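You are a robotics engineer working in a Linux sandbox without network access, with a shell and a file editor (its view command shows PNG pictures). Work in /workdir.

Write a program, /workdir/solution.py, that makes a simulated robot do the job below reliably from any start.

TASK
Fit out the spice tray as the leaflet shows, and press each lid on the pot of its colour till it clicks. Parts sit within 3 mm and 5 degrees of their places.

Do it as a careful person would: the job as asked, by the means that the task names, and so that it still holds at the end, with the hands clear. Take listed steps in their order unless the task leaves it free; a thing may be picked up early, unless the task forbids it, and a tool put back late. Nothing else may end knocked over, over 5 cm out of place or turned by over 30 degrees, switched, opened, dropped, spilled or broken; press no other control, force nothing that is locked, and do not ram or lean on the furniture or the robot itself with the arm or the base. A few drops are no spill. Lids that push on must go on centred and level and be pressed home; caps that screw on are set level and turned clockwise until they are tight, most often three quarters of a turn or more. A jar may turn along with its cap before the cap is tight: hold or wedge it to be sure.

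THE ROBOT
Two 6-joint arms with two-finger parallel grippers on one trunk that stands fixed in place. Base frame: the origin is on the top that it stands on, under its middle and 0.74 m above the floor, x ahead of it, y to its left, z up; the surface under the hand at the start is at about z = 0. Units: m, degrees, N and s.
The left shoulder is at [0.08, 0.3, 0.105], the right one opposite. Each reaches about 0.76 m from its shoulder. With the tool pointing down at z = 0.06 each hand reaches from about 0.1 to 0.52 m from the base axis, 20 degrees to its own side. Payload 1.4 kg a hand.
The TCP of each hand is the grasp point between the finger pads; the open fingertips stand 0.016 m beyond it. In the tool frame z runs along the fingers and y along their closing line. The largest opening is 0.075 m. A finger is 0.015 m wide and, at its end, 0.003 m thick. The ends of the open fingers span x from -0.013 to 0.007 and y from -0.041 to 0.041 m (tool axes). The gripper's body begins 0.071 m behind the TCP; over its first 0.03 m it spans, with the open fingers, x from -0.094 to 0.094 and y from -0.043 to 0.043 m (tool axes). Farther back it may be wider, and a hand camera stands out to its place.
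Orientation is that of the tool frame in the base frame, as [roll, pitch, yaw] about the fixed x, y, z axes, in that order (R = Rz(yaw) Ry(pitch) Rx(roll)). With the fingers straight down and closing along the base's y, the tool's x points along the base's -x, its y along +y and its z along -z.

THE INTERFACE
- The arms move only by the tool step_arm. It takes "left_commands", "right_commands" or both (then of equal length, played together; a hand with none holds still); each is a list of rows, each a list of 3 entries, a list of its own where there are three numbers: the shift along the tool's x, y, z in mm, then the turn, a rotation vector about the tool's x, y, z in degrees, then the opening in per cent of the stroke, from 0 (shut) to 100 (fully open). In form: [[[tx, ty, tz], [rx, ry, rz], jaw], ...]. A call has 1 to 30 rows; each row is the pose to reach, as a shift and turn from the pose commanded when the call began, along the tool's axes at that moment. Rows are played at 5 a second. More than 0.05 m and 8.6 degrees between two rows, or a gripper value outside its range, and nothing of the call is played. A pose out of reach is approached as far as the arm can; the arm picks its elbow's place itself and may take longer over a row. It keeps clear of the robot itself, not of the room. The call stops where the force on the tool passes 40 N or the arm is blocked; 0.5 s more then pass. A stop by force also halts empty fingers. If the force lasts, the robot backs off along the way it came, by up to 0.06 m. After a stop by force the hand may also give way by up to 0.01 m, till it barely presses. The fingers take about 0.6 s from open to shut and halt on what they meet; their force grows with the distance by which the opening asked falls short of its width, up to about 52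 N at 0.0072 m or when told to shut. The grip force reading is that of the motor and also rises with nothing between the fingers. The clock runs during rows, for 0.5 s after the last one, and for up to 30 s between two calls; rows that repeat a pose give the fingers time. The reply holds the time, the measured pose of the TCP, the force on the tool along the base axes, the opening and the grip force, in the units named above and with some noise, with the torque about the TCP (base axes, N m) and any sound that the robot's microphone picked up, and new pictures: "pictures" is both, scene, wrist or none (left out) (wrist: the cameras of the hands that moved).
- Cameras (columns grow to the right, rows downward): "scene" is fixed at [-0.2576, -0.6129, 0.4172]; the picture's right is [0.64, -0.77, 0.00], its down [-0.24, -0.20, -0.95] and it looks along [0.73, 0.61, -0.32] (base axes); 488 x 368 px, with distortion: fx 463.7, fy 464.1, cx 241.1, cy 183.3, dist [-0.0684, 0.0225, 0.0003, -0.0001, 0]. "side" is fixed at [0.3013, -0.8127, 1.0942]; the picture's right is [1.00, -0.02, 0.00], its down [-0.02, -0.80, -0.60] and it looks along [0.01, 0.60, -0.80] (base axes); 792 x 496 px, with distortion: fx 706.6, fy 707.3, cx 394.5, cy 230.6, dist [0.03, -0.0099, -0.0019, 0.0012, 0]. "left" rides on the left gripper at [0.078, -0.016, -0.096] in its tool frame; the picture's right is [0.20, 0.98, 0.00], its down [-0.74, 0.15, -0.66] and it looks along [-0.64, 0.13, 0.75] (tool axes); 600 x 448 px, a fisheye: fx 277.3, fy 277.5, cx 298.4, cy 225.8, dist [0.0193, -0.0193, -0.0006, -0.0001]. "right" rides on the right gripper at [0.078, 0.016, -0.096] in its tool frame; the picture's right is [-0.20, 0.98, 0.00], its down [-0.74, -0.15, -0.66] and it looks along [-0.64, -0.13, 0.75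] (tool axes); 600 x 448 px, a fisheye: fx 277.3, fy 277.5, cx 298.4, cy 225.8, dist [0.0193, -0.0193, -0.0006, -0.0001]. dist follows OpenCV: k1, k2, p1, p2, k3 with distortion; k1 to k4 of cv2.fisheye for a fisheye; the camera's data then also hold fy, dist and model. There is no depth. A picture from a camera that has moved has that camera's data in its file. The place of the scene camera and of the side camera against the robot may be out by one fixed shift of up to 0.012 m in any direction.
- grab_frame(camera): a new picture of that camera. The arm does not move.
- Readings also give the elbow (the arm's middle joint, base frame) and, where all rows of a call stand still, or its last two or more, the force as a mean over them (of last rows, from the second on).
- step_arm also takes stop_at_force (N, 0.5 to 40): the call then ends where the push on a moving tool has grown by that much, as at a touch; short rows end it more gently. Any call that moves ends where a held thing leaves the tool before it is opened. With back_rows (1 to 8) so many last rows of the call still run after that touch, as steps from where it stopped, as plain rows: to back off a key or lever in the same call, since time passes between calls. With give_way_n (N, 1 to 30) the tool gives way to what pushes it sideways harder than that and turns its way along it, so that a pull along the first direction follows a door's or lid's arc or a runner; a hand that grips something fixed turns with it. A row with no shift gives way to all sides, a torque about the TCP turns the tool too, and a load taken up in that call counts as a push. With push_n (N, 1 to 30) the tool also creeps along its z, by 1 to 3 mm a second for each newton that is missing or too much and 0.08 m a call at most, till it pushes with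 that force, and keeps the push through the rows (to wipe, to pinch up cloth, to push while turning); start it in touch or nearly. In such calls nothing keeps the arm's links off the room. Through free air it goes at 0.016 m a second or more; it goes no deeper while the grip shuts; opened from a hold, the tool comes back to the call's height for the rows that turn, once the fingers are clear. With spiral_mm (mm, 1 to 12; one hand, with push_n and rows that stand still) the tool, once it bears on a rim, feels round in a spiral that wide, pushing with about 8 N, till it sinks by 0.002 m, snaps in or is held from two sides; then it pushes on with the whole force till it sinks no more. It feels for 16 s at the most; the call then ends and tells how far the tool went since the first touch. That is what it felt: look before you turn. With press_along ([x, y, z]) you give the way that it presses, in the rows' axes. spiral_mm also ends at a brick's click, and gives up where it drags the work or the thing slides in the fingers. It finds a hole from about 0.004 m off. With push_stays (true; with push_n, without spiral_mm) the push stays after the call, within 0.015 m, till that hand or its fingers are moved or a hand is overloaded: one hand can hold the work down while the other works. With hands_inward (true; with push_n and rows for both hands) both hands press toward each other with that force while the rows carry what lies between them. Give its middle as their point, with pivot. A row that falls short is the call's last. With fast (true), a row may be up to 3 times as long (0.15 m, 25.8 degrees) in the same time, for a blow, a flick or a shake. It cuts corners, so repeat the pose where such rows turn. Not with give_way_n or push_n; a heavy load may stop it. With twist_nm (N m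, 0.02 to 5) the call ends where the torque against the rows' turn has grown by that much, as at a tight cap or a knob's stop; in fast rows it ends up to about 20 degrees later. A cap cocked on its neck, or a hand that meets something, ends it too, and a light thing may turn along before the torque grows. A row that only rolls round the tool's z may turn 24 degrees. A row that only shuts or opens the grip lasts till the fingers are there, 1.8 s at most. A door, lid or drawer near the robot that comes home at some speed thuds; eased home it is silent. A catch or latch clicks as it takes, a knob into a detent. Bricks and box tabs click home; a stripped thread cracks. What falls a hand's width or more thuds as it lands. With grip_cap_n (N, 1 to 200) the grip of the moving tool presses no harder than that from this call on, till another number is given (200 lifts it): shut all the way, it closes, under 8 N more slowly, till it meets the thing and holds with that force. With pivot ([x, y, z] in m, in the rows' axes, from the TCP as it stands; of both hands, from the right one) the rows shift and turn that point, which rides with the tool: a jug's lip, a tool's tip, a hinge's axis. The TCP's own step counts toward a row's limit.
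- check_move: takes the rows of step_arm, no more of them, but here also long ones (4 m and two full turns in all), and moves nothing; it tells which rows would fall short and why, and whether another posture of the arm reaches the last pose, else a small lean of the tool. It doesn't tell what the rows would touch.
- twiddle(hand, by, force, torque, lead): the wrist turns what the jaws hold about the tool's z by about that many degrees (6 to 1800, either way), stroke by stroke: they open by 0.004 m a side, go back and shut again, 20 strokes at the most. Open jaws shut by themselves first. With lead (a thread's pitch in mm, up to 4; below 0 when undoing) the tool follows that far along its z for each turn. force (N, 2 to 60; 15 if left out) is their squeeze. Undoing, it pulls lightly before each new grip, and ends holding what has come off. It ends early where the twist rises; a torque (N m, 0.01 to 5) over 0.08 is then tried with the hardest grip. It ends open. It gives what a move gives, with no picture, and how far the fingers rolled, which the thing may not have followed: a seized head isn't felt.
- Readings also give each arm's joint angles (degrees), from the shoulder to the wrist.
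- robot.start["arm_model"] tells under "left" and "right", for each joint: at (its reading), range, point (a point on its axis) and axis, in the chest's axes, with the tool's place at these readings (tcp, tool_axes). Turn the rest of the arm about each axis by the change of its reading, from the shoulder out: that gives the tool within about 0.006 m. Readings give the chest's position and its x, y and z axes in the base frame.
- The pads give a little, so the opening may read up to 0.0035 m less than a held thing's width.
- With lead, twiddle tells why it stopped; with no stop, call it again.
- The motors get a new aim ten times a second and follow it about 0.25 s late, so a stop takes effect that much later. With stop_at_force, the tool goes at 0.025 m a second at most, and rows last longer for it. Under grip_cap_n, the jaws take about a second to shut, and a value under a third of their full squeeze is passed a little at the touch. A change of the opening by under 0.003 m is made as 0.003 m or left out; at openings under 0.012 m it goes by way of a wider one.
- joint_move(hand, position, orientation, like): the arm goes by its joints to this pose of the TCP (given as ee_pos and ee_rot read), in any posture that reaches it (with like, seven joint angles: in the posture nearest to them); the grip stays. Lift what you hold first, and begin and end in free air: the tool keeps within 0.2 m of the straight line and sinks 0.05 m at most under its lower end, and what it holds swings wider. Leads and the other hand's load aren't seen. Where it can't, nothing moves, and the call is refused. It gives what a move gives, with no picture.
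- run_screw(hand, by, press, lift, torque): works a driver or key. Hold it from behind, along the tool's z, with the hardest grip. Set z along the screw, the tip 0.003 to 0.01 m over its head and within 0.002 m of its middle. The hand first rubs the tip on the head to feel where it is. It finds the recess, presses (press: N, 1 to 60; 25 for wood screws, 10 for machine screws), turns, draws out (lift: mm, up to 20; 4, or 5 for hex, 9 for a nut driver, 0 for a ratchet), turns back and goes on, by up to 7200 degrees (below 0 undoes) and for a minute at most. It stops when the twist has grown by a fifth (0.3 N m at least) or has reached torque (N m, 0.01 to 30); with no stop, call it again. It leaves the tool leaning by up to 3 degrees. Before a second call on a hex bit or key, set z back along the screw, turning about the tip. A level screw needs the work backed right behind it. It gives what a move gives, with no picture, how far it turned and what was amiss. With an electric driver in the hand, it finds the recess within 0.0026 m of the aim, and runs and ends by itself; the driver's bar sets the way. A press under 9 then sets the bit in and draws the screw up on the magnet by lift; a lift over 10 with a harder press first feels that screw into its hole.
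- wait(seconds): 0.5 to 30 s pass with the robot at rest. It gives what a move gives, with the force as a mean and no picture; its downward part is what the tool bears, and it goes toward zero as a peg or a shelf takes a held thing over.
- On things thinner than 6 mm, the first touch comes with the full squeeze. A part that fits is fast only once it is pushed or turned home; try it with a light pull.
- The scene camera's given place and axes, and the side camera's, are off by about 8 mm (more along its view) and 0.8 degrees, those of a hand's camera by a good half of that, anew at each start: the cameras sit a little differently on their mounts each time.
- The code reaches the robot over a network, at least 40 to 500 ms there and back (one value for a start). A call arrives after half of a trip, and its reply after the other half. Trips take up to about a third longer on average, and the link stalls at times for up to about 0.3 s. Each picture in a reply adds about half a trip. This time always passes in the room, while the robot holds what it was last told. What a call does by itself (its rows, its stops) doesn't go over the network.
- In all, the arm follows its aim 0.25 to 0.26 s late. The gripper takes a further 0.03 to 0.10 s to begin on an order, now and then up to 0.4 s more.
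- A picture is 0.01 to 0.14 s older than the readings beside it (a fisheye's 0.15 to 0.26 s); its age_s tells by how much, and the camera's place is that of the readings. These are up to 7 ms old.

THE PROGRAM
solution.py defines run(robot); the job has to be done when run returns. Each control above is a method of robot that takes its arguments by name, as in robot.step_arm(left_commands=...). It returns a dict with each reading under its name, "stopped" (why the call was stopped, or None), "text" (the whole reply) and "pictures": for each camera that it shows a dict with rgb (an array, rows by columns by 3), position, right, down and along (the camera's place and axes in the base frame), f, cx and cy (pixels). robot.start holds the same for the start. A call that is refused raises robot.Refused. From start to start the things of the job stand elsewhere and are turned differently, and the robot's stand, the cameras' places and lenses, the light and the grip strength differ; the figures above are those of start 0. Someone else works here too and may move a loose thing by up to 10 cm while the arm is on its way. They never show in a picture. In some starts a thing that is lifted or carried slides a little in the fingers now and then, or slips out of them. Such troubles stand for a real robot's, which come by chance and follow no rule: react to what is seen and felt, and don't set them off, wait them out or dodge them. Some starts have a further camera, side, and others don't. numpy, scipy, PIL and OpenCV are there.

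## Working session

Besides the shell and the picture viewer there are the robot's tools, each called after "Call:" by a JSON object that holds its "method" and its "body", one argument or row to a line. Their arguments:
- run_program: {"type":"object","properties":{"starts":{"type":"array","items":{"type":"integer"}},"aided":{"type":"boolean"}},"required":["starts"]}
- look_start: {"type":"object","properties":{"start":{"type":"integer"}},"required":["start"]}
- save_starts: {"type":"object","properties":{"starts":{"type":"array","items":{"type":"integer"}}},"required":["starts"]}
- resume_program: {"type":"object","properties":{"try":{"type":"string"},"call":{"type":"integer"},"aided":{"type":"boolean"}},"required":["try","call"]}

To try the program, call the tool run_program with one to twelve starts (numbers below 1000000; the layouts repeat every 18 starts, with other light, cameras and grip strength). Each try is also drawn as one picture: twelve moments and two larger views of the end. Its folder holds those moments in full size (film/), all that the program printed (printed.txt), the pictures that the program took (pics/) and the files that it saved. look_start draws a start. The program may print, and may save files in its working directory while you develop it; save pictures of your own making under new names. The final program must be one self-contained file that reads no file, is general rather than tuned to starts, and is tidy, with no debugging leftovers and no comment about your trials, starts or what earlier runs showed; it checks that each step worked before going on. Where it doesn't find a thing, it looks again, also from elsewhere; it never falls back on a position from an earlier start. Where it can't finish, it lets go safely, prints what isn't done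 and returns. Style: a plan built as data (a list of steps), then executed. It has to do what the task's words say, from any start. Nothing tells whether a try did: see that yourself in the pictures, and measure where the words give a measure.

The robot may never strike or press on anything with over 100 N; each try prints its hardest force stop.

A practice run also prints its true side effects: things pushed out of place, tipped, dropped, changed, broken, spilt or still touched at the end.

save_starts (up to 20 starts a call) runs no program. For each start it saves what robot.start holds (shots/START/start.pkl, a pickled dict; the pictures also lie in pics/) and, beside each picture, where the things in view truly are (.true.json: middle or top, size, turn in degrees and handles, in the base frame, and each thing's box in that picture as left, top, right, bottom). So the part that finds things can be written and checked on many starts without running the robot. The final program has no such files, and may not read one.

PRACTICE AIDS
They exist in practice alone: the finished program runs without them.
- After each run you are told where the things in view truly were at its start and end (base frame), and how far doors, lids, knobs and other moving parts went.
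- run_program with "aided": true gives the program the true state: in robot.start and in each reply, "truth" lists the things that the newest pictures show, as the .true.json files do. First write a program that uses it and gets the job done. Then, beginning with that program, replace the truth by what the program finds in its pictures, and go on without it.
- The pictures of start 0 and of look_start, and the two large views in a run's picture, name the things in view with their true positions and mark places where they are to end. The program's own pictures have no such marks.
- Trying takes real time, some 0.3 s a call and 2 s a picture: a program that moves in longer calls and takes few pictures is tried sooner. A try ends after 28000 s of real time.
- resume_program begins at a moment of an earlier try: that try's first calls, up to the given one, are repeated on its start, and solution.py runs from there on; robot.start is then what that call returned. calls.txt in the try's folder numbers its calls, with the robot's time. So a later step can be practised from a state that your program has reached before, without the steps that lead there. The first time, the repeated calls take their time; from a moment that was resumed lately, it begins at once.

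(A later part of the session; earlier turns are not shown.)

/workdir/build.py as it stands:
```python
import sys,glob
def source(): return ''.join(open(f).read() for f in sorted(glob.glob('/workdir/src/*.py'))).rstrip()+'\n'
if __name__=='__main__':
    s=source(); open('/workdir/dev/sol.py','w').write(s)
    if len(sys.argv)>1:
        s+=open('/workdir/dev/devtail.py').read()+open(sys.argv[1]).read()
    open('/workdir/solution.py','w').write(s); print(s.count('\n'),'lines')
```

```bash
cd /workdir && cat src/e_arm.py src/g_planning.py
```

```text
# ---------------------------------------------------------------- the hand

STROKE = 75 * MM
GREY_PATCH = np.s_[425:445, 270:330]

# The outline of each finger of the left hand as its camera sees it, in mm: from the outer
# root over the tip to the inner root, with y counted outward from the pad.
FINGER_OUTLINES = np.array([
    [(7.35, 24.07, -60.41), (7.6, 23.94, -55.18), (7.66, 7.04, -14.6), (5.21, 2.93, 16.05),
     (4.83, 0.05, 16.0), (-10.44, -0.22, 10.68), (-55.9, 2.58, -42.1)],
    [(4.32, 24.41, -66.62), (8.08, 20.67, -50.45), (8.15, 5.38, -14.4), (5.17, 2.95, 16.02),
     (4.71, 0.08, 15.94), (-7.07, -0.3, 14.74), (-48.18, 1.82, -32.06)]]) * MM


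def at_fingers(points, width):
    """Points of one finger, or of each, put on both fingers of an opened hand."""
    return (points + Y * width / 2) * np.array([[[1, -1, 1]], [[1, 1, 1]]])


def along(corners, count=6):
    """Points on the lines from each corner to the next."""
    return np.concatenate(np.linspace(corners[:-1], corners[1:], count))


def hand_screens(side, width, held):
    """Groups of points in the tool's frame that span what the hand hides from its camera."""
    front = np.array([(7, 0, -60), (8, 25, -60), (8, 24, -54), (8, 7, -15), (7, 0, -15)]) * MM
    tip = np.array([(8, 0, -15), (8, 7, -15), (5, 3, 16), (5, 0, 16), (8, 0, -15)]) * MM
    flare = np.array([(5, 0, 16), (-7, 0, 16), (-56, 0, -40), (-90, 0, -50), (-90, 38, -50),
                      (7, 0, -60), (7, 0, -15)]) * MM
    body = np.array([(8, -56, -58), (8, 56, -58), (8, 56, -130), (8, -56, -130), (8, -56, -58),
                     (-95, -62, -55), (-95, 62, -55)]) * MM
    parts = (front, tip) if held else (front, tip, flare)
    return [along(body)] + [points for part in parts for points in at_fingers(along(part), width)]


def hand_points(side, width):
    """Points on the outside of the hand, in the tool's frame."""
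    ridges = [[(5, 0, 16), (7, 0, -15), (7, 0, -58)], [(5, 3, 16), (8, 7, -15), (8, 24, -55)],
              [(5, 0, 16), (-6, 0, 16), (-20, 0, -2), (-40, 0, -21), (-90, 0, -45)],
              [(5, 3, 16), (-6, 3, 16), (-20, 8, -2), (-40, 18, -21), (-90, 40, -45)]]
    fingers = np.concatenate([along(np.array(ridge) * MM, 4) for ridge in ridges])
    body = np.stack(grid((-95, -44, 8), np.linspace(-62, 62, 5), (-60,)), -1)
    camera = np.array([(x, y + (16 if side == "right" else -16), z) for y in (-16, 0, 16)
                       for x, z in ((66, -100), (87, -88), (103, -110))])
    wrist = np.concatenate([36 * Tube.circle(1, 1) + (-44, 0, z) for z in (-120, -190)])
    return np.concatenate([*at_fingers(np.unique(fingers, axis=0), width),
                           body * MM, camera * MM, wrist * MM])


# ---------------------------------------------------------------- the arms

class Arm:
    """One arm.  Its poses are true ones: readings corrected by the offsets of its joints."""

    def __init__(self, robot, side):
        self.robot, self.side, self.reply = robot, side, robot.start
        self.chain = Chain(robot.start, side)
        self.outward = np.sign(self.chain.base[1])
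        self.offsets = np.zeros(6)
        self.opening = STROKE
        self.aim = self.read_pose
        self.load, self.grip, self.span = None, None, 0.0     # a held part, its pose and its width
        picture = robot.start["pictures"][side]
        axes = np.array([picture[name] for name in ("right", "down", "along")]).T
        self.mount = inverse(self.read_pose) @ frame(axes, picture["position"])
        grey = picture["rgb"][GREY_PATCH].mean((0, 1))
        self.balance = 80 / np.median(picture["rgb"][:200, 100:500].max(2)) * grey.mean() / grey

    def read(self, name):
        return np.array(self.reply[f"{self.side}_{name}"])

    @property
    def read_pose(self):
        axes = Rotation.from_euler("xyz", self.read("ee_rot"), degrees=True).as_matrix()
        return frame(axes, self.read("ee_pos"))

    @property
    def joints(self):
        return self.chain.solve(self.read_pose)

    @property
    def pose(self):
        return self.chain.forward(self.joints + self.offsets)

    @property
    def target(self):
        """The pose to which the tool is drawn."""
        return self.chain.forward(self.chain.solve(self.aim) + self.offsets)

    @property
    def width(self):
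        return float(self.read("gripper_width"))

    @property
    def bearing(self):
        """The force with which the hand bears down on something."""
        return self.read("contact_force")[2]

    def holds(self):
        """Whether the fingers stand as far apart as the held part is wide."""
        return self.width > 1.5 * MM and -4 * MM < self.width - self.span < 2.5 * MM

    def margin(self, poses):
        """How far the joints are from their ends at these poses; below 0 out of reach."""
        return self.chain.margin(self.chain.solve(poses) - self.offsets)

    def stance(self, bearing, radius, height, lean, roll=0):
        """A pose round the arm's base, pointing down and outward; angles in degrees."""
        return (shift(self.chain.base) @ turn(Z, self.outward * bearing * DEG)
                @ shift([radius, 0, height]) @ turn(Y, -lean * DEG)
                @ turn(Z, self.outward * roll * DEG) @ FINGERS_DOWN)

    def gazes(self, spot, leans, roll, distance):
        """For each lean, the pose from which the camera looks at a spot over the fingers."""
        bearing = heading(spot - self.chain.base) * self.outward / DEG
        poses = np.array([self.stance(bearing, 0, 0, lean, roll) for lean in leans])
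        sight = origin(poses @ self.mount @ shift(distance * unit(np.array([0, -0.33, 1]))))
        return shift(spot - sight) @ poses

    def loaded(self, pose, force, point):
        """The pose to draw the tool to, so that it stays at a pose and pushes at a point."""
        joints = self.chain.solve(pose)
        nudges = self.chain.forward(joints + 1e-4 * np.eye(6)) @ inverse(self.chain.forward(joints))
        levers = (carry(nudges, point[None])[:, 0] - point) / 1e-4
        limits = self.chain.range.T + self.offsets + [[DEG], [-DEG]]
        return self.chain.forward(np.clip(joints + levers @ force / STIFFNESS, *limits))

    def play(self, poses, opening=None, gain=1.0, **options):
        """Make one call that leads the tool through the poses.

        The gain is the share of the present miss that is made up for.  It is 0 while the hand
        bears on something: the soft arm then presses as a spring that is drawn to the poses.
        """
        if opening is not None:
            self.opening = opening
        aims = self.chain.forward(self.chain.solve(np.array(poses)) - self.offsets)
        jaw = float(np.clip(100 * self.opening / STROKE, 0, 100))
        steps = [to_step(pose) for pose in inverse(blend(self.aim, self.read_pose, gain)) @ aims]
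        options[f"{self.side}_commands"] = [
            [(step[:3] / MM).tolist(), (step[3:] / DEG).tolist(), jaw] for step in steps]
        self.reply = self.robot.step_arm(**options)
        fell_short = "out of reach" in self.reply["text"] and norm(origin(aims[-1] - self.read_pose)) > 6 * MM
        self.aim = self.read_pose if self.reply["stopped"] or fell_short else aims[-1]

    def follow(self, route, opening=None, look=False, gain=1.0, pace=1.0):
        """Follow a close-set row of poses; with look, return the view from the last."""
        steps = np.array([to_step(step) for step in inverse(route[:-1]) @ route[1:]])
        rows = np.r_[0, np.cumsum(np.maximum(norm(steps[:, :3]) / ROW_SHIFT,
                                             norm(steps[:, 3:]) / ROW_TURN))] / pace
        marks = np.linspace(0, rows[-1], int(rows[-1]) + 2)[1:]
        poses = [blend(route[int(i)], route[min(int(i) + 1, len(steps))], i % 1)
                 for i in np.interp(marks, rows, np.arange(len(route)))]
        while len(poses) > 28:
            self.play(poses[:26], opening, gain)
            self.expect_free_way()
            poses, gain = poses[26:], 0
        options = {"pictures": "wrist"} if look else {}
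        self.play(poses + poses[-1:] * (2 if look else 1), opening, gain, **options)
        self.expect_free_way()
        return View(self, self.reply["pictures"][self.side]) if look else None

    def expect_free_way(self):
        if self.reply["stopped"]:
            raise Setback(f"the {self.side} arm was stopped: {self.reply['stopped']}")

    def go(self, *poses, opening=None, look=False, gain=1.0, pace=1.0):
        """Move straight from pose to pose."""
        route = np.array([blend(self.target, self.pose, gain), *poses])
        return self.follow(route, opening, look, gain, pace)

    def error_to(self, pose):
        """The largest distance by which points round the fingertips miss a pose."""
        points = 40 * MM * np.r_[np.eye(3), -np.eye(3)]
        return norm(carry(pose, points) - carry(self.pose, points)).max()

    def look(self):
        return self.go(self.target, look=True, gain=0)

    def glance(self):
        """The view from an arm at rest, with no move that would disturb the other."""
        return View(self, self.robot.grab_frame(camera=self.side)["pictures"][self.side])

    def settle(self, pose, tolerance, point, gain=1.0):
        """Move to a pose, and nudge on against friction till a point of the tool is near its place."""
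        self.go(pose, gain=gain, pace=0.3)
        for _ in range(7):
            miss = norm(origin((self.pose - pose) @ shift(point)) * [1, 1, 0.5])
            if miss < tolerance or self.error_to(pose) > 25 * MM or self.bearing > TOUCH:
                break
            self.play([pose], gain=0.6)
            self.expect_free_way()

    def ease(self):
        """Take back the push of a hand that bears on something."""
        self.go(self.pose, gain=0, pace=0.5)
        for _ in range(3):
            if self.bearing > TOUCH:
                self.go(self.loaded(self.target, (self.bearing - 1) * Z, origin(self.pose)), gain=0, pace=0.5)
                self.aim = self.read_pose

    def squeeze(self, opening):
        self.play([self.target] * 2, opening, gain=0)

    def outline(self, poses, width):
        """Points on the hand and on the motor of the wrist, for each pose of the tool."""
        rim = rotate(turn(self.chain.axes[4], np.arange(6) * np.pi / 3), 34 * MM * self.chain.axes[1])
        motor = self.chain.wrist + 105 * MM * self.chain.axes[4] + rim
        return np.concatenate([carry(poses, hand_points(self.side, width)),
                               carry(self.chain.link(self.chain.solve(poses), 4), motor)], -2)


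TOUCH = 3.0             # N: the least force that is not mere friction in the joints
ROW_SHIFT = 35 * MM
ROW_TURN = 7.5 * DEG
STIFFNESS = np.array([75, 75, 75, 10, 10, 10])      # of the joints, in N m a radian


# ---------------------------------------------------------------- planning grasps and ways

PINCH = np.array([-1, 0, 10]) * MM      # the point between the pads that is put on a thing
FINGERTIP = np.array([0, 0, 16]) * MM
HOVER = 35 * MM
SLANT = 22 * MM                         # how much lower a divider's far end goes in than its near end

# The ways to hold each kind of thing: the width between the pads, the place along and up the
# thing (all mm), the largest tilt of the hand against it (degrees) and a cost.
HOLDS = {
    "pot": [(44, 0, 36.5, 20, 0), (44, 0, 38.5, 50, 0.5), (44, 0, 30, 180, 2)],
    "lid": [(14, 0, 17.5, 20, 0), (14, 0, 19.5, 40, 0.5), (44, 0, 7, 180, 6)],
    "long divider": [(4, -12, 20, 40, 0)],
    "short divider": [(4, -24, 21, 40, 0)]}


@dataclass
class Grasp:
    arm: Arm
    width: float            # of the thing between the pads
    hold: np.ndarray        # the tool's pose in the thing's frame
    pose: np.ndarray        # the thing's pose, turned so that the hold lies as planned
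    direct: bool            # whether the thing can go straight to its place
    cost: float


def gaps_to(things, points):
    """The least distance of each set of points from the things, up to 30 mm."""
    gaps = np.full(points.shape[:-1], 30 * MM)
    for thing in things:
        near = norm(points - thing.centre) < thing.radius + 30 * MM
        if near.any():
            local = carry(inverse(thing.pose), points[near])
            if thing.kind == "tray":
                distance = np.min([solid.distance(local) for solid in thing.solids], 0)
            else:
                distance = thing.distance(local)
            gaps[near] = np.minimum(gaps[near], distance)
    return np.minimum(gaps, points[..., 2]).min(-1)


def excess(value, limit, scale):
    return (np.maximum(value - limit, 0) / scale) ** 2


def reach_cost(arm, poses, way):
    """The cost of poses and of backing off from them by a shift; infinite out of reach."""
    margin = np.minimum(arm.margin(poses), arm.margin(shift(way) @ poses))
    cost = (excess(-margin, -12 * DEG, 6 * DEG) + (arm.chain.solve(poses)[..., 5] / 2) ** 2
            + (tilt_of(poses @ FINGERS_DOWN) / (45 * DEG)) ** 2)
    leeway = 2 * DEG if arm.load else 0
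    return np.where((margin > 3 * DEG - leeway) & (tilt_of(poses @ FINGERS_DOWN) < 62 * DEG + leeway),
                    cost, np.inf)


def room_cost(arm, poses, way, width, close, others):
    """The cost of crowding other things at poses and on the way back from them.

    The hand is meant to come close to some things; it only must not touch those.
    """
    points = arm.outline(poses, width)
    points = np.concatenate([points + share * way[..., None, :] for share in (0, 0.4, 1)], -2)
    gaps, narrows = gaps_to(others, points), gaps_to(close, points)
    beyond = 0
    for board in (thing for thing in others if thing.kind == "board"):
        outside = points[..., 1] * np.sign(board.centre[1]) - abs(board.centre[1]) - 0.245
        beyond += 10 * np.any((outside > 0) & (points[..., 2] < 0.1), -1)
    own_foot = norm((points - arm.chain.base) * [1, 1, 0]) + np.maximum(points[..., 2] - 0.11, 0)
    cost = (excess(-gaps, -14 * MM, 6 * MM) + excess(-narrows, -2.5 * MM, 1.5 * MM)
            + excess(-own_foot.min(-1), -80 * MM, 5 * MM) + beyond)
    leeway = 2 * MM if arm.load else 0
    return np.where((gaps > 2 * MM - leeway) & (narrows > 1 * MM - leeway), cost, np.inf)


def best_poses(arm, poses, way, width, close, others, cost=0):
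    """For each row of a table of tool poses: the cost of its best pose, and which that is."""
    way = way + 0 * origin(poses)
    cost = cost + reach_cost(arm, poses, way)
    total, rows = np.full(cost.shape, np.inf), np.arange(len(cost))[:, None]
    for batch in np.array_split(np.argsort(cost, 1), max(1, cost.shape[1] // 8), 1):
        due = np.zeros(cost.shape, bool)
        due[rows, batch] = cost[rows, batch] < total.min(1, keepdims=True)
        if due.any():
            total[due] = cost[due] + room_cost(arm, poses[due], way[due], width, close, others)
    return total.min(1), total.argmin(1)


def spins(thing, count):
    """The turns about its own axis that leave a thing as it is."""
    count = count if thing.round else 2
    return turn(Z, np.arange(count) * 2 * np.pi / count)


def nearest_spin(thing, pose, like):
    """Of the poses that look like the given one, the one turned most like another."""
    options = pose @ spins(thing, 720)
    return options[np.argmax(options[:, :3, 0] @ like[:3, 0] + options[:, :3, 1] @ like[:3, 1])]


def open_width(width):
    """How far the fingers open to take a thing of a width, and how far to let it go."""
    return width + 16 * MM, max(width + 5 * MM, 16 * MM)


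def best_puts(arm, thing, holds, width, goals, close, others):
    """For each hold: the cost of setting a thing down at the best of the goals, and that goal."""
    poses, costs = goals
    if not thing.round:
        slanted = poses @ shift(HOVER * Z) @ turn(Y, SLANT / thing.radius / 2)
        costs = costs + reach_cost(arm, slanted @ holds[:, None], 0 * Z)
    cost, choice = best_poses(arm, poses @ holds[:, None], HOVER * Z, open_width(width)[1],
                              close, others, costs)
    return cost, poses[choice]


def repeat_cost(thing, poses):
    """The cost of poses that are much like those of earlier attempts to take a thing."""
    return sum(8 * ((norm(origin(poses - tried)) < 25 * MM)
                    & (abs(poses - tried)[..., :3, :3].max((-2, -1)) < 0.25)) for tried in thing.tried)


def best_grasp(arms, thing, goals, close, others, direct):
    """The best way to take a thing so that it can be set down at one of the goals, or None."""
    options, turned = [], thing.pose @ spins(thing, 36)
    for arm in arms:
        for width, x, z, limit, cost in HOLDS[thing.kind][:2 if direct else None]:
            tilts = np.arange(-limit, limit + 1, 10 if thing.round else 5) * DEG
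            holds = shift([x * MM, 0, z * MM]) @ turn(Y, tilts) @ FINGERS_DOWN @ shift(-PINCH)
            poses = turned @ holds[:, None]
            costs, spin = best_poses(arm, poses, -HOVER * poses[..., :3, 2], open_width(width * MM)[0],
                                     [thing], close + others, repeat_cost(thing, poses))
            costs += cost + direct * (tilts / (25 * DEG)) ** 2
            able = np.isfinite(costs)
            if able.any():
                costs[able] += best_puts(arm, thing, holds[able], width * MM, goals, close, others)[0]
                best = costs.argmin()
                options.append(Grasp(arm, width * MM, holds[best], turned[spin[best]], direct,
                                     costs[best]))
    return min((grasp for grasp in options if grasp.cost < np.inf), key=lambda grasp: grasp.cost,
               default=None)


def resting_goals(arms, thing, others):
    """Poses in which a thing may be set aside on a free, flat spot, and their costs.

    Spots that both arms reach well come first.  A thing that cannot be stood up in one go
    is laid down so that the next grasp can do it.
    """
    boards = [other for other in others if other.kind == "board"]
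    spots = np.stack(grid(np.arange(0.16, 0.42, 0.015), np.arange(-0.42, 0.42, 0.015), [0.0]), -1)
    patches = spots[:, None] + thing.radius * 1.2 * np.r_[Tube.circle(1, 0.4), [0 * Z]]
    on_board = np.array([gaps_to(boards, patch[:, None] + 10 * MM * Z) < 0 for patch in patches])
    levels = BOARD_TOP * on_board.all(1)
    room = gaps_to([other for other in others if other.kind != "board"],
                   patches + (levels[:, None, None] + 25 * MM) * Z)
    radii = np.array([norm(spots - arm.chain.base) for arm in arms])
    costs = (excess(radii.max(0), 0.3, 0.15) + excess(-radii.min(0), -0.25, 0.05)
             + excess(-room, -25 * MM, 10 * MM))
    costs[(on_board.any(1) != on_board.all(1)) | (room < 4 * MM)] = np.inf
    poses, prices = [], []
    for _ in range(4):
        best = costs.argmin()
        for tilt, price in RELEASES[thing.kind]:
            for sign in {1, 1 - 2 * (tilt > 0)}:
                turns = turn(Z, np.arange(18) * 20 * DEG) @ turn(Y, sign * tilt * DEG)
                options = thing.rested(shift(spots[best]) @ turns @ shift(-thing.middle), levels[best])
                homeward = unit(arms[radii[:, best].argmin()].chain.base - spots[best])
                poses.append(options)
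                prices.append(costs[best] + price + (tilt >= 90) * 8 * (1 - options[:, :3, 2] @ homeward))
        costs[norm(spots - spots[best]) < 0.07] = np.inf
    return np.concatenate(poses), np.concatenate(prices)


# The tilts (degrees) at which each kind of thing may be let go, and their costs.
RELEASES = {"pot": [(0, 0), (12, 1), (24, 4), (90, 25)],
            "lid": [(0, 0), (15, 0.7), (30, 2.5), (45, 6), (60, 12)],
            "long divider": [(0, 0)], "short divider": [(0, 0)]}
SAFE_HEIGHT = 80 * MM


def route_to(arm, pose, opening, others):
    """A way to a pose on which the shoulder lifts the hand and its load over everything."""
    joints = np.linspace(arm.joints + arm.offsets, arm.chain.solve(pose), 21)
    if norm(origin(pose) - origin(arm.pose)) < 20 * MM and np.ptp(joints, axis=0).max() < 15 * DEG:
        return np.array([arm.pose, pose])
    lifts = np.arange(0, 42, 3) * DEG
    raised = joints[:, None] - lifts[:, None] * np.eye(6)[1]
    poses = arm.chain.forward(raised)
    points = arm.outline(poses, max(opening, arm.width))
    if arm.load:
        points = np.concatenate([points, carry(poses @ arm.grip, arm.load.corners)], -2)
    slack = np.minimum(gaps_to(others, points) - 15 * MM, points[..., 2].min(-1) - SAFE_HEIGHT)
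    slack[arm.chain.margin(raised - arm.offsets) < np.minimum(
        arm.chain.margin(joints - arm.offsets), 2 * DEG)[:, None] - 1e-6] = -1
    lift = lifts[np.minimum(slack, 0).argmax(1)]
    lift = np.max(lift - 1.5 * DEG * abs(np.arange(21) - np.arange(21)[:, None]), 1)
    joints = np.r_[joints[:1], joints - lift[:, None] * np.eye(6)[1], joints[-1:]]
    return arm.chain.forward(joints)
```

```bash
cd /workdir && cat dev/both.sh dev/t_plan.py dev/t_find.py dev/devtail.py; python build.py dev/x_full.py && time sh dev/both.sh dev/t_find.py 2>&1 | tail -40
```

```text
(python $1 20,21,22,23,24,26 > /tmp/a.txt 2>&1 &  python $1 30,31,32,33,34,35 > /tmp/b.txt 2>&1; wait); cat /tmp/a.txt /tmp/b.txt
from off import *
import time
PLACES={'green':(56,28),'yellow':(0,28),'red':(-56,28),'black':(56,-28),'orange':(0,-28),'blue':(-56,-28)}
for s in map(int,sys.argv[1].split(',')):
    st=load(s); arms=[Arm(Fake(st),h) for h in ('left','right')]; T=[t for t in map(make,truth(s)) if t]
    tray=[t for t in T if t.kind=='tray'][0]; rack=[t for t in T if t.kind=='long divider'][0].centre*[1,1,0]
    if np.cos(heading(tray.pose[:3,0])+45*DEG)<0: tray.pose=tray.pose@turn(Z,np.pi)
    B=[make_board(280),make_board(200)]; B[0].pose=shift(rack+[-.078,0,0]); B[1].pose=shift(rack+[-.083,-.492,0])
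    leaf=make_leaflet(); leaf.pose=shift(rack+[.092,-.23,0])@turn(Z,90*DEG)@turn(X,30*DEG)
    for t in T:
        if t.t['tilt']>5:
            b=B[t.kind=='pot']; d=t.centre-b.centre; e=np.abs(d[:2])-b.corners.max(0)[:2]; out=np.eye(3)[e.argmax()]*np.sign(d[e.argmax()])
            if t.t['tilt']>80: out=rotate(turn(Z,(t.t['yaw']+90)*DEG),X)
            t.pose=shift(t.centre)@turn(np.cross(Z,out),t.t['tilt']*DEG)@shift(-t.middle)
    fix=B+[leaf,make_post([0,0,0],600)]+[make_post(a.chain.base,140) for a in arms]
    order=[t for t in T if t.kind=='long divider']+[t for t in T if t.kind=='short divider']+[t for k in ('pot','lid') for c in COLOURS for t in T if t.kind==k and t.colour==c]
    o=[];t0=time.time()
    for i,t in enumerate(order):
        g=tray.pose@(shift([0,0,.008]) if i==0 else shift([.056*i-.084,0,.008])@turn(Z,np.pi/2) if i<3 else shift(np.r_[PLACES[t.colour],8+37*(t.kind=='lid')]*MM))
        for k in range(3):
            close=[tray]+[x for x in T if x.placed and 'div' in x.kind]; oth=[x for x in T if x is not t and x not in close]+fix
            G=g@spins(t,36); r=best_grasp(arms,t,(G,np.zeros(len(G))),close,oth,True)
            if r and r.cost<12: o.append('%s:%s%.0f/%.0f'%(t.name[0]+t.name.split()[1][0],r.arm.side[0],np.degrees(np.arctan2(-r.hold[0,2],-r.hold[2,2])),r.cost)); break
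            R=resting_goals(arms,t,close+oth); r2=best_grasp(arms,t,R,[],close+oth,False)
            if not r2: o.append(t.name+' STUCK'+(' %.0f'%r.cost if r else '')); break
            c,p=best_puts(r2.arm,t,r2.hold[None],r2.width,R,[],close+oth); p=p[0]; tl=tilt_of(p)/DEG
            o.append('[%s t%d%s %s w%d phi%.0f ->(%.2f,%.2f) %.0f c%.0f]'%(t.name,tilt_of(t.pose)/DEG+.5,' d%.0f'%r.cost if r else '',r2.arm.side[0],r2.width/MM,np.degrees(np.arctan2(-r2.hold[0,2],-r2.hold[2,2])),*origin(p)[:2],tl,r2.cost))
            t.pose=p if tl>80 else shift([*origin(p)[:2],round(t.lowest(p),3)])
        t.pose=g; t.placed=True
    print(s,'%.0fs'%(time.time()-t0),*o)
from off import *
import time
CAL=pickle.load(open('dev/cal.pkl','rb'))
runs=[r for r in RUNS if len(sys.argv)<2 or r[-2:] in sys.argv[1].split(',') or sys.argv[1]=='all']
for run in runs:
    t0=time.time(); L,arms=setup(run,False)
    for h,a in arms.items(): a.mount,a.offsets=CAL[run][0][h]
    V=all_views(L,arms); T=[t for t in map(make,L[0][2]['truth']) if t]; tray=[t for t in T if t.kind=='tray'][0]
    S=V[:4]+V[7:11]
    leaf=find_leaflet(S); m=time.time()-t0; rack=[t.t['centre'] for t in T if t.kind=='long divider'][0]
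    print(run,'leaflet %.2f'%m,((origin(leaf.pose)-rack)/MM).round(),round(heading(leaf.pose[:3,0])/DEG),round(tilt_of(leaf.pose)/DEG),end=' ')
    known=[leaf]+[make_post(p,140) for p in ([0,0,0],arms['left'].chain.base,arms['right'].chain.base)]+[make_plate(a.chain.base) for a in arms.values()]; out=[]; ms=[]
    order=sorted(T,key=lambda t:(t.colour=='black',['tray','pot','lid','long divider','short divider'].index(t.kind)))
    for t in order:
        t.pose,m=search(V if t.kind!='tray' else S,t,known); ms.append(m)
        if t.pose is None: out.append(t.name+' NONE'); continue
        if t.kind=='tray':
            B=[find_board([v for v in V if v.arm is arms[h]],d,known+[t]) for h,d in (('left',280),('right',200))]; known+=B
            if run[-2:] in ('35','26','30','21'): mosaic([overlay(v,[(b,b.pose) for b in B],1) for v in (V[1],V[2],V[8],V[9])],4,'/tmp/b%s.png'%run[-2:],.75)
        known.append(t); e=min([(t.centre-o.t['centre'])/MM for o in T if o.name==t.name],key=norm)
        bad=norm(e)>36 or abs(tilt_of(t.pose)/DEG-t.t['tilt'])>8
        far=[]
        if bad: mosaic([overlay(v,[(t,t.pose)],2,around(v,t,t.pose,90)) for v in V],7,'/tmp/bad%s.png'%run[-2:],.7)
        if bad or '-v' in sys.argv or (far and far[0]>.6*m and t.kind!='short divider') or m<.35: out.append(' '.join(map(str,('   ','BAD' if bad else '',t.name,e.round(),'tilt %.0f/%d'%(tilt_of(t.pose)/DEG,t.t['tilt']),'%.2f'%m,np.round(far[:1],2)))))
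    print('    %.0fs'%(time.time()-t0),'merit',np.percentile(ms,[0,50,100]),*out,sep='\n' if 0 else ' ')
    if run[-2:] in ('20','34'): mosaic([overlay(v,[(leaf,leaf.pose)],1) for v in (V[2],V[3],V[9],V[10])],4,'/tmp/l%s.png'%run[-2:],.7)
    if '-p' in sys.argv: mosaic([overlay(v,[(t,t.pose) for t in known],1) for v in V[:3]+V[7:10]],3,'pics/m.png')


# ======== development only ========
import pickle as _pickle, time as _time, os as _os, types as _types, glob as _glob
np.set_printoptions(precision=2, suppress=True, linewidth=200)
class _Proxy:
    def __init__(s, robot):
        s._r = robot; s.start = robot.start; s.Refused = robot.Refused; s.n = 0
        s.f = open('log.pk', 'wb'); _pickle.dump(('start', {}, robot.start), s.f)
        s.last = robot.start; DEV['robot'] = s
    def __getattr__(s, name):
        def call(**kw):
            r = getattr(s._r, name)(**kw); s.n += 1; s.last = r
            _pickle.dump((name, kw, r), s.f); s.f.flush()
            if r.get('truth'): TRUTH.update({(t['name'] if t['name'] != 'short divider' else t['name'] + str(i)): t for i, t in enumerate(r['truth'])})
            return r
        return call
TRUTH = {}; DEV = {}
class _P(_pickle.Pickler):
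    def persistent_id(s, o):
        if isinstance(o, _Proxy): return ('robot',)
        if isinstance(o, (type, _types.FunctionType)) and globals().get(o.__name__) is o: return ('g', o.__name__)
        if isinstance(o, View): return ('none',)
        if isinstance(o, dict) and 'pictures' in o and 'clock' in o and o['pictures']: return ('v', {k: v for k, v in o.items() if k != 'pictures'})
class _U(_pickle.Unpickler):
    def persistent_load(s, p): return DEV.get('robot') if p[0] == 'robot' else globals()[p[1]] if p[0] == 'g' else p[1] if p[0] == 'v' else None
def checkpoint(tag, state):
    n = DEV['robot'].n
    with open('ck_%s_%d.pk' % (tag, n), 'wb') as f: _P(f).dump((n, state))
    LOG('checkpoint', tag)
def restore(run, tag):
    f = sorted(_glob.glob('/workdir/runs/%s*/ck_%s_*.pk' % (run, tag)))[0]
    n, state = _U(open(f, 'rb')).load()
    if DEV.get('robot'): DEV['robot'].n = n
    b = state[0]
    if not hasattr(b, 'witness'):
        b.witness = None
        st = _pickle.load(open(_glob.glob('/workdir/runs/%s*/log.pk' % run)[0], 'rb'))[2]
        for a in b.arms: a.chain = Chain(st, a.side)
    for t in b.fixtures + b.parts + [b.tray]:
        if not hasattr(t, 'tried'): t.tried = []
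    for t in b.parts + [b.tray]:
        new = make_tray() if t.kind == 'tray' else make_pot(t.colour) if t.kind == 'pot' else make_lid(t.colour) if t.kind == 'lid' else make_divider(t.kind)
        for k, v in new.__dict__.items():
            if k not in ('pose', 'merit', 'placed', 'tried') or k not in t.__dict__: setattr(t, k, v)
    for t in b.fixtures:
        for so in t.solids: so.blunt = False
    return state
def md(s): return np.r_[s[:3] / MM, s[3:] / DEG]
def LOG(*a):
    r = DEV['robot']
    with open('dev.txt', 'a') as f: print('[%d t%.0f]' % (r.n, r.last.get('clock', 0)), *a, file=f)
def overlay(v, items, scale=2, box=None, g=.75):
    a = (255 * (np.clip(v.image, 0, 255) / 255) ** g).astype(np.uint8); x0, y0, x1, y1 = box or (0, 0, 600, 448)
    x0 = max(0, x0); y0 = max(0, y0)
    a = cv2.resize(a[y0:y1, x0:x1], None, fx=scale, fy=scale, interpolation=cv2.INTER_CUBIC)
    for th, pose, oth in items:
        p, _, _ = visible_edges(v, th, pose, oth)
        for u in v.project(carry(inverse(v.pose) @ pose, p)) if len(p) else ():
            c = (int(round((u[0] - x0 + .5) * scale - .5)), int(round((u[1] - y0 + .5) * scale - .5))); cv2.circle(a, c, 1 if scale > 2 else 0, (0, 255, 255), -1)
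    return a
def note(what, thing, view, pose, *scores):
    if 'robot' not in DEV: return
    if what in ('stock', 'find'):
        if what == 'stock' and pose is None: return
        LOG(what, thing.name, None if pose is None else (origin(pose @ shift(thing.middle)) / MM).round(0), None if pose is None else 'tilt %.0f' % (tilt_of(pose) / DEG), np.array(scores)); return
    before = view.tool @ view.arm.grip if what == 'load' else thing.pose
    anchor = frame(view.tool[:3, :3] if what == 'load' else np.eye(3), origin(before @ shift(thing.middle)))
    LOG(what, thing.name, view.arm.side[0], 'moved', md(to_step(inverse(anchor) @ pose @ inverse(before) @ anchor)).round(1), 'z %.1f tilt %.1f' % (pose[2, 3] / MM, tilt_of(pose) / DEG), np.array(scores))
    with open('fits.pk', 'ab') as f: _pickle.dump((DEV['robot'].n, what, thing.name, view.arm.side, view.pose, view.tool, before, pose, scores), f)
def MARK(bench, plan):
    if 'robot' in DEV: checkpoint('s%d' % (24 - len(plan)), (bench, plan))
def carry_on(robot, run, k, stop=99):
    robot = _Proxy(robot); bench, plan = restore(run, 's%d' % k); plan = plan[-(24 - k):]
    MARK(bench, plan)
    while plan and 24 - len(plan) < stop and persist(bench, plan[0].skill, plan[0]):
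        plan.pop(0); MARK(bench, plan)
    persist(bench, withdraw)
def old_plan(bench, k):
    plan = make_plan(); parts = list(dict.fromkeys(s.part for s in plan)); m = dict(zip(parts, bench.parts))
    return [replace(s, part=m[s.part], base=m.get(s.base)) for s in plan][k:]
def go_on(robot, run, tag, k, stop=99):
    robot = _Proxy(robot); bench, _ = restore(run, tag); plan = old_plan(bench, k)
    MARK(bench, plan)
    while plan and 24 - len(plan) < stop and persist(bench, plan[0].skill, plan[0]):
        plan.pop(0); MARK(bench, plan)
    persist(bench, withdraw)
_run = run
def run(robot): _run(_Proxy(robot))
2100 lines
007_start20 leaflet 0.74 [  79. -195.  -32.] 94 30     14s merit [0.43 0.68 0.83]
007_start21 leaflet 0.71 [ 104. -215.  -32.] 90 30     27s merit [0.4  0.62 0.8 ]
007_start22 leaflet 0.47 [  96. -220.  -32.] 90 30     21s merit [0.49 0.6  0.72]
007_start23 leaflet 0.47 [ 104. -285.  -32.] 90 30     29s merit [0.42 0.56 0.71]
007_start24 leaflet 0.48 [  89. -275.  -32.] 86 30     20s merit [0.36 0.66 0.84]     BAD red lid [ 7. -6. -7.] tilt 8/0 0.52 []     BAD green lid [  3. -17.   2.] tilt 24/43 0.36 []
007_start26 leaflet 0.52 [  94. -235.  -32.] 90 30     16s merit [0.46 0.62 0.76]
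007_start30 leaflet 0.71 [  99. -265.  -32.] 90 30     23s merit [0.31 0.6  0.75]      yellow pot [-11.  -3.   0.] tilt 4/0 0.34 []      orange pot [-9.  0.  4.] tilt 0/0 0.31 []
007_start31 leaflet 0.70 [  89. -265.  -32.] 86 30     16s merit [0.37 0.61 0.74]
007_start32 leaflet 0.45 [  99. -215.  -32.] 90 30     22s merit [0.42 0.6  0.81]
007_start33 leaflet 0.49 [  89. -265.  -32.] 90 30     22s merit [0.44 0.64 0.77]
007_start34 leaflet 0.48 [ 104. -145.  -32.] 86 30     16s merit [0.46 0.61 0.71]
007_start35 leaflet 0.53 [  94. -235.  -32.] 86 30     29s merit [0.4  0.56 0.74]
real	2m7.781s
user	4m12.071s
sys	0m1.294s
```

Call:
{"method": "run_program", "body": {
  "starts": [48,52,54,55]
}}

```text
start 48: the program ran to its end; ended at 985 s after 461 calls; force stops 0; side effects: none; picture: runs/029_start48/film.png
truly, at the start (base frame, m): spice tray middle [0.273, -0.036, 0.018], turned -1.0 degrees; long divider middle [0.396, 0.205, 0.032], turned -90.0 degrees; short divider middle [0.353, 0.205, 0.032], turned -90.0 degrees; short divider middle [0.439, 0.205, 0.032], turned -90.0 degrees; red spice pot middle [0.409, -0.348, 0.039], turned -88.0 degrees; yellow spice pot middle [0.442, -0.194, 0.021], turned 95.0 degrees; green spice pot middle [0.322, -0.176, 0.039], turned 157.0 degrees; blue spice pot middle [0.252, -0.403, 0.039], turned 72.0 degrees; orange spice pot middle [0.182, -0.233, 0.021], turned -57.0 degrees; black spice pot middle [0.396, -0.289, 0.039], turned -84.0 degrees; red pot lid middle [0.283, 0.09, 0.03], turned -94.0 degrees; yellow pot lid middle [0.167, 0.141, 0.022], turned 35.0 degrees; green pot lid middle [0.288, 0.205, 0.03], turned -90.0 degrees; blue pot lid middle [0.293, 0.337, 0.021], turned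 -72.0 degrees; orange pot lid middle [0.369, 0.338, 0.02], turned 128.0 degrees; spice pot board middle [0.318, -0.285, 0.009], turned -90.0 degrees
truly, at the end (base frame, m): spice tray middle [0.273, -0.036, 0.018], turned -1.0 degrees; long divider middle [0.274, -0.036, 0.022], turned -1.0 degrees; short divider middle [0.301, -0.036, 0.022], turned -91.0 degrees; short divider middle [0.245, -0.035, 0.022], turned -91.0 degrees; red spice pot middle [0.217, -0.006, 0.029], turned -26.0 degrees; yellow spice pot middle [0.272, -0.008, 0.029], turned 118.0 degrees; green spice pot middle [0.329, -0.008, 0.029], turned 174.0 degrees; blue spice pot middle [0.216, -0.063, 0.029], turned -131.0 degrees; orange spice pot middle [0.272, -0.064, 0.029], turned -99.0 degrees; black spice pot middle [0.328, -0.065, 0.029], turned -11.0 degrees; red pot lid middle [0.217, -0.006, 0.056], turned -108.0 degrees; yellow pot lid middle [0.272, -0.008, 0.056], turned 160.0 degrees; green pot lid middle [0.329, -0.008, 0.056], turned -153.0 degrees; blue pot lid middle [0.216, -0.063, 0.056], turned 123.0 degrees; orange pot lid middle [0.272, -0.064, 0.056], turned -140.0 degrees; black pot lid middle [0.328, -0.065, 0.056], turned -82.0 degrees
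setback: the green lid is not where it was
setback: the orange pot is not seen in its place
setback: the orange pot is not seen in its place
setback: the orange pot is not seen in its place
all steps are done

start 52: the program ran to its end; ended at 1631 s after 627 calls; force stops 0; side effects: none; picture: runs/029_start52/film.png
truly, at the start (base frame, m): spice tray middle [0.369, -0.115, 0.018], turned 12.0 degrees; long divider middle [0.446, 0.155, 0.032], turned -90.0 degrees; short divider middle [0.403, 0.155, 0.032], turned -90.0 degrees; short divider middle [0.489, 0.155, 0.032], turned -90.0 degrees; red spice pot middle [0.23, -0.344, 0.021], turned 164.0 degrees; yellow spice pot middle [0.461, -0.435, 0.039], turned -164.0 degrees; green spice pot middle [0.456, -0.349, 0.039], turned 161.0 degrees; blue spice pot middle [0.355, -0.438, 0.039], turned -140.0 degrees; orange spice pot middle [0.421, -0.256, 0.039], turned 83.0 degrees; black spice pot middle [0.385, -0.338, 0.039], turned 2.0 degrees; red pot lid middle [0.488, 0.053, 0.03], turned -83.0 degrees; yellow pot lid middle [0.262, 0.079, 0.03], turned -90.0 degrees; green pot lid middle [0.328, 0.015, 0.016], turned -28.0 degrees; blue pot lid middle [0.338, 0.231, 0.03], turned -90.0 degrees; orange pot lid middle [0.263, 0.268, 0.03], turned -80.0 degrees; black pot lid middle [0.262, 0.155, 0.03], turned -90.0 degrees
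truly, at the end (base frame, m): spice tray middle [0.369, -0.115, 0.018], turned 13.0 degrees; long divider middle [0.369, -0.114, 0.022], turned 13.0 degrees; short divider middle [0.397, -0.109, 0.022], turned -78.0 degrees; short divider middle [0.342, -0.121, 0.022], turned -77.0 degrees; red spice pot middle [0.308, -0.099, 0.029], turned -150.0 degrees; yellow spice pot middle [0.362, -0.088, 0.029], turned -177.0 degrees; green spice pot middle [0.417, -0.077, 0.029], turned -140.0 degrees; blue spice pot middle [0.319, -0.153, 0.029], turned -144.0 degrees; orange spice pot middle [0.373, -0.143, 0.029], turned 46.0 degrees; black spice pot middle [0.429, -0.13, 0.029], turned -40.0 degrees; red pot lid middle [0.308, -0.099, 0.056], turned -110.0 degrees; yellow pot lid middle [0.362, -0.088, 0.056], turned -123.0 degrees; green pot lid middle [0.417, -0.077, 0.056], turned -77.0 degrees; blue pot lid middle [0.319, -0.153, 0.056], turned -131.0 degrees; orange pot lid middle [0.373, -0.143, 0.056], turned -150.0 degrees; black pot lid middle [0.429, -0.13, 0.056], turned -108.0 degrees
setback: there is no place from which to watch
setback: there is no place from which to watch
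setback: there is no place from which to watch
setback: the long divider is not in sight
setback: the long divider is not in sight
setback: the long divider does not go fully down
setback: the red lid lies otherwise than it seemed
setback: the red lid is not where it was
setback: the red lid lies otherwise than it seemed
setback: the red lid is not where it was
all steps are done

start 54: the program ran to its end; ended at 1201 s after 548 calls; force stops 0; side effects: none; picture: runs/029_start54/film.png
truly, at the start (base frame, m): spice tray middle [0.348, -0.04, 0.018], turned -90.0 degrees; long divider middle [0.446, 0.205, 0.032], turned -90.0 degrees; short divider middle [0.403, 0.205, 0.032], turned -90.0 degrees; short divider middle [0.489, 0.205, 0.032], turned -90.0 degrees; red spice pot middle [0.332, -0.187, 0.039], turned 176.0 degrees; yellow spice pot middle [0.489, -0.358, 0.039], turned 177.0 degrees; green spice pot middle [0.235, -0.241, 0.021], turned 114.0 degrees; blue spice pot middle [0.347, -0.399, 0.039], turned 8.0 degrees; orange spice pot middle [0.3, -0.338, 0.039], turned 162.0 degrees; black spice pot middle [0.373, -0.248, 0.039], turned -83.0 degrees; red pot lid middle [0.348, 0.091, 0.03], turned 81.0 degrees; yellow pot lid middle [0.231, 0.095, 0.03], turned 169.0 degrees; green pot lid middle [0.465, 0.056, 0.012], turned -142.0 degrees; blue pot lid middle [0.369, 0.311, 0.03], turned -132.0 degrees; orange pot lid middle [0.27, 0.297, 0.03], turned -104.0 degrees; black pot lid middle [0.236, 0.217, 0.03], turned 63.0 degrees
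truly, at the end (base frame, m): spice tray middle [0.349, -0.042, 0.018], turned -90.0 degrees; long divider middle [0.349, -0.042, 0.022], turned -90.0 degrees; short divider middle [0.349, -0.07, 0.022], turned 0.0 degrees; short divider middle [0.349, -0.014, 0.022], turned 0.0 degrees; red spice pot middle [0.376, 0.015, 0.029], turned -158.0 degrees; yellow spice pot middle [0.375, -0.043, 0.029], turned -113.0 degrees; green spice pot middle [0.374, -0.098, 0.029], turned 135.0 degrees; blue spice pot middle [0.32, 0.015, 0.029], turned 69.0 degrees; orange spice pot middle [0.32, -0.042, 0.029], turned -54.0 degrees; black spice pot middle [0.321, -0.096, 0.029], turned -71.0 degrees; red pot lid middle [0.376, 0.015, 0.056], turned 78.0 degrees; yellow pot lid middle [0.375, -0.043, 0.056], turned 144.0 degrees; green pot lid middle [0.374, -0.098, 0.056], turned -147.0 degrees; blue pot lid middle [0.32, 0.015, 0.056], turned 176.0 degrees; orange pot lid middle [0.32, -0.042, 0.056], turned -153.0 degrees; black pot lid middle [0.321, -0.096, 0.056], turned 15.0 degrees
setback: the long divider is not seen in its grooves
setback: there is no place from which to watch
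setback: the short divider does not go fully down
setback: the yellow lid is not where it was
setback: the green lid is not where it was
setback: the green lid lies otherwise than it seemed
setback: the green lid is not where it was
setback: the green lid is not where it was
setback: the green lid is not where it was
all steps are done

start 55: the program ran to its end; ended at 1301 s after 600 calls; force stops 0; side effects: none; picture: runs/029_start55/film.png
truly, at the start (base frame, m): spice tray middle [0.419, -0.005, 0.018], turned -15.0 degrees; long divider middle [0.446, 0.255, 0.032], turned -90.0 degrees; short divider middle [0.403, 0.255, 0.032], turned -90.0 degrees; short divider middle [0.489, 0.255, 0.032], turned -90.0 degrees; red spice pot middle [0.227, -0.216, 0.028], turned -65.0 degrees; yellow spice pot middle [0.511, -0.314, 0.021], turned -117.0 degrees; green spice pot middle [0.23, -0.13, 0.028], turned 162.0 degrees; blue spice pot middle [0.371, -0.329, 0.039], turned 9.0 degrees; orange spice pot middle [0.427, -0.217, 0.039], turned 141.0 degrees; black spice pot middle [0.329, -0.233, 0.039], turned -117.0 degrees; red pot lid middle [0.295, 0.124, 0.021], turned 5.0 degrees; yellow pot lid middle [0.398, 0.161, 0.03], turned 3.0 degrees; green pot lid middle [0.214, 0.137, 0.02], turned -73.0 degrees; blue pot lid middle [0.338, 0.331, 0.03], turned -90.0 degrees; orange pot lid middle [0.253, 0.367, 0.03], turned 14.0 degrees; black pot lid middle [0.274, 0.266, 0.03], turned 73.0 degrees
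truly, at the end (base frame, m): spice tray middle [0.42, -0.002, 0.018], turned -15.0 degrees; long divider middle [0.421, -0.002, 0.022], turned 165.0 degrees; short divider middle [0.447, -0.01, 0.022], turned 75.0 degrees; short divider middle [0.393, 0.005, 0.022], turned -105.0 degrees; red spice pot middle [0.374, 0.04, 0.029], turned 84.0 degrees; yellow spice pot middle [0.426, 0.026, 0.029], turned -93.0 degrees; green spice pot middle [0.481, 0.011, 0.029], turned -120.0 degrees; blue spice pot middle [0.357, -0.012, 0.029], turned 42.0 degrees; orange spice pot middle [0.412, -0.028, 0.029], turned 151.0 degrees; black spice pot middle [0.466, -0.043, 0.029], turned -94.0 degrees; red pot lid middle [0.374, 0.04, 0.056], turned -142.0 degrees; yellow pot lid middle [0.426, 0.026, 0.056], turned 2.0 degrees; green pot lid middle [0.481, 0.011, 0.056], turned 44.0 degrees; blue pot lid middle [0.357, -0.012, 0.056], turned -140.0 degrees; orange pot lid middle [0.412, -0.028, 0.056], turned 64.0 degrees; black pot lid middle [0.466, -0.043, 0.056], turned -180.0 degrees
setback: the sightings of the tray do not agree
setback: the sightings of the tray do not agree
setback: the sightings of the tray do not agree
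setback: the red pot is not in sight
all steps are done
```

```bash
cd /workdir; ls runs/029_start48 | grep -v ck_ ; ls runs/029_start48/film; cat runs/029_start48/printed.txt | head; cp -r src src_bak6
```

```text
calls.txt
dev.txt
film
film.png
fits.pk
log.pk
pics
printed.txt
solution.py
00_0s.png
01_36s.png
02_90s.png
03_136s.png
04_190s.png
05_238s.png
06_333s.png
07_417s.png
08_575s.png
09_791s.png
10_881s.png
11_985s.png
setback: the green lid is not where it was
setback: the orange pot is not seen in its place
setback: the orange pot is not seen in its place
setback: the orange pot is not seen in its place
all steps are done
```

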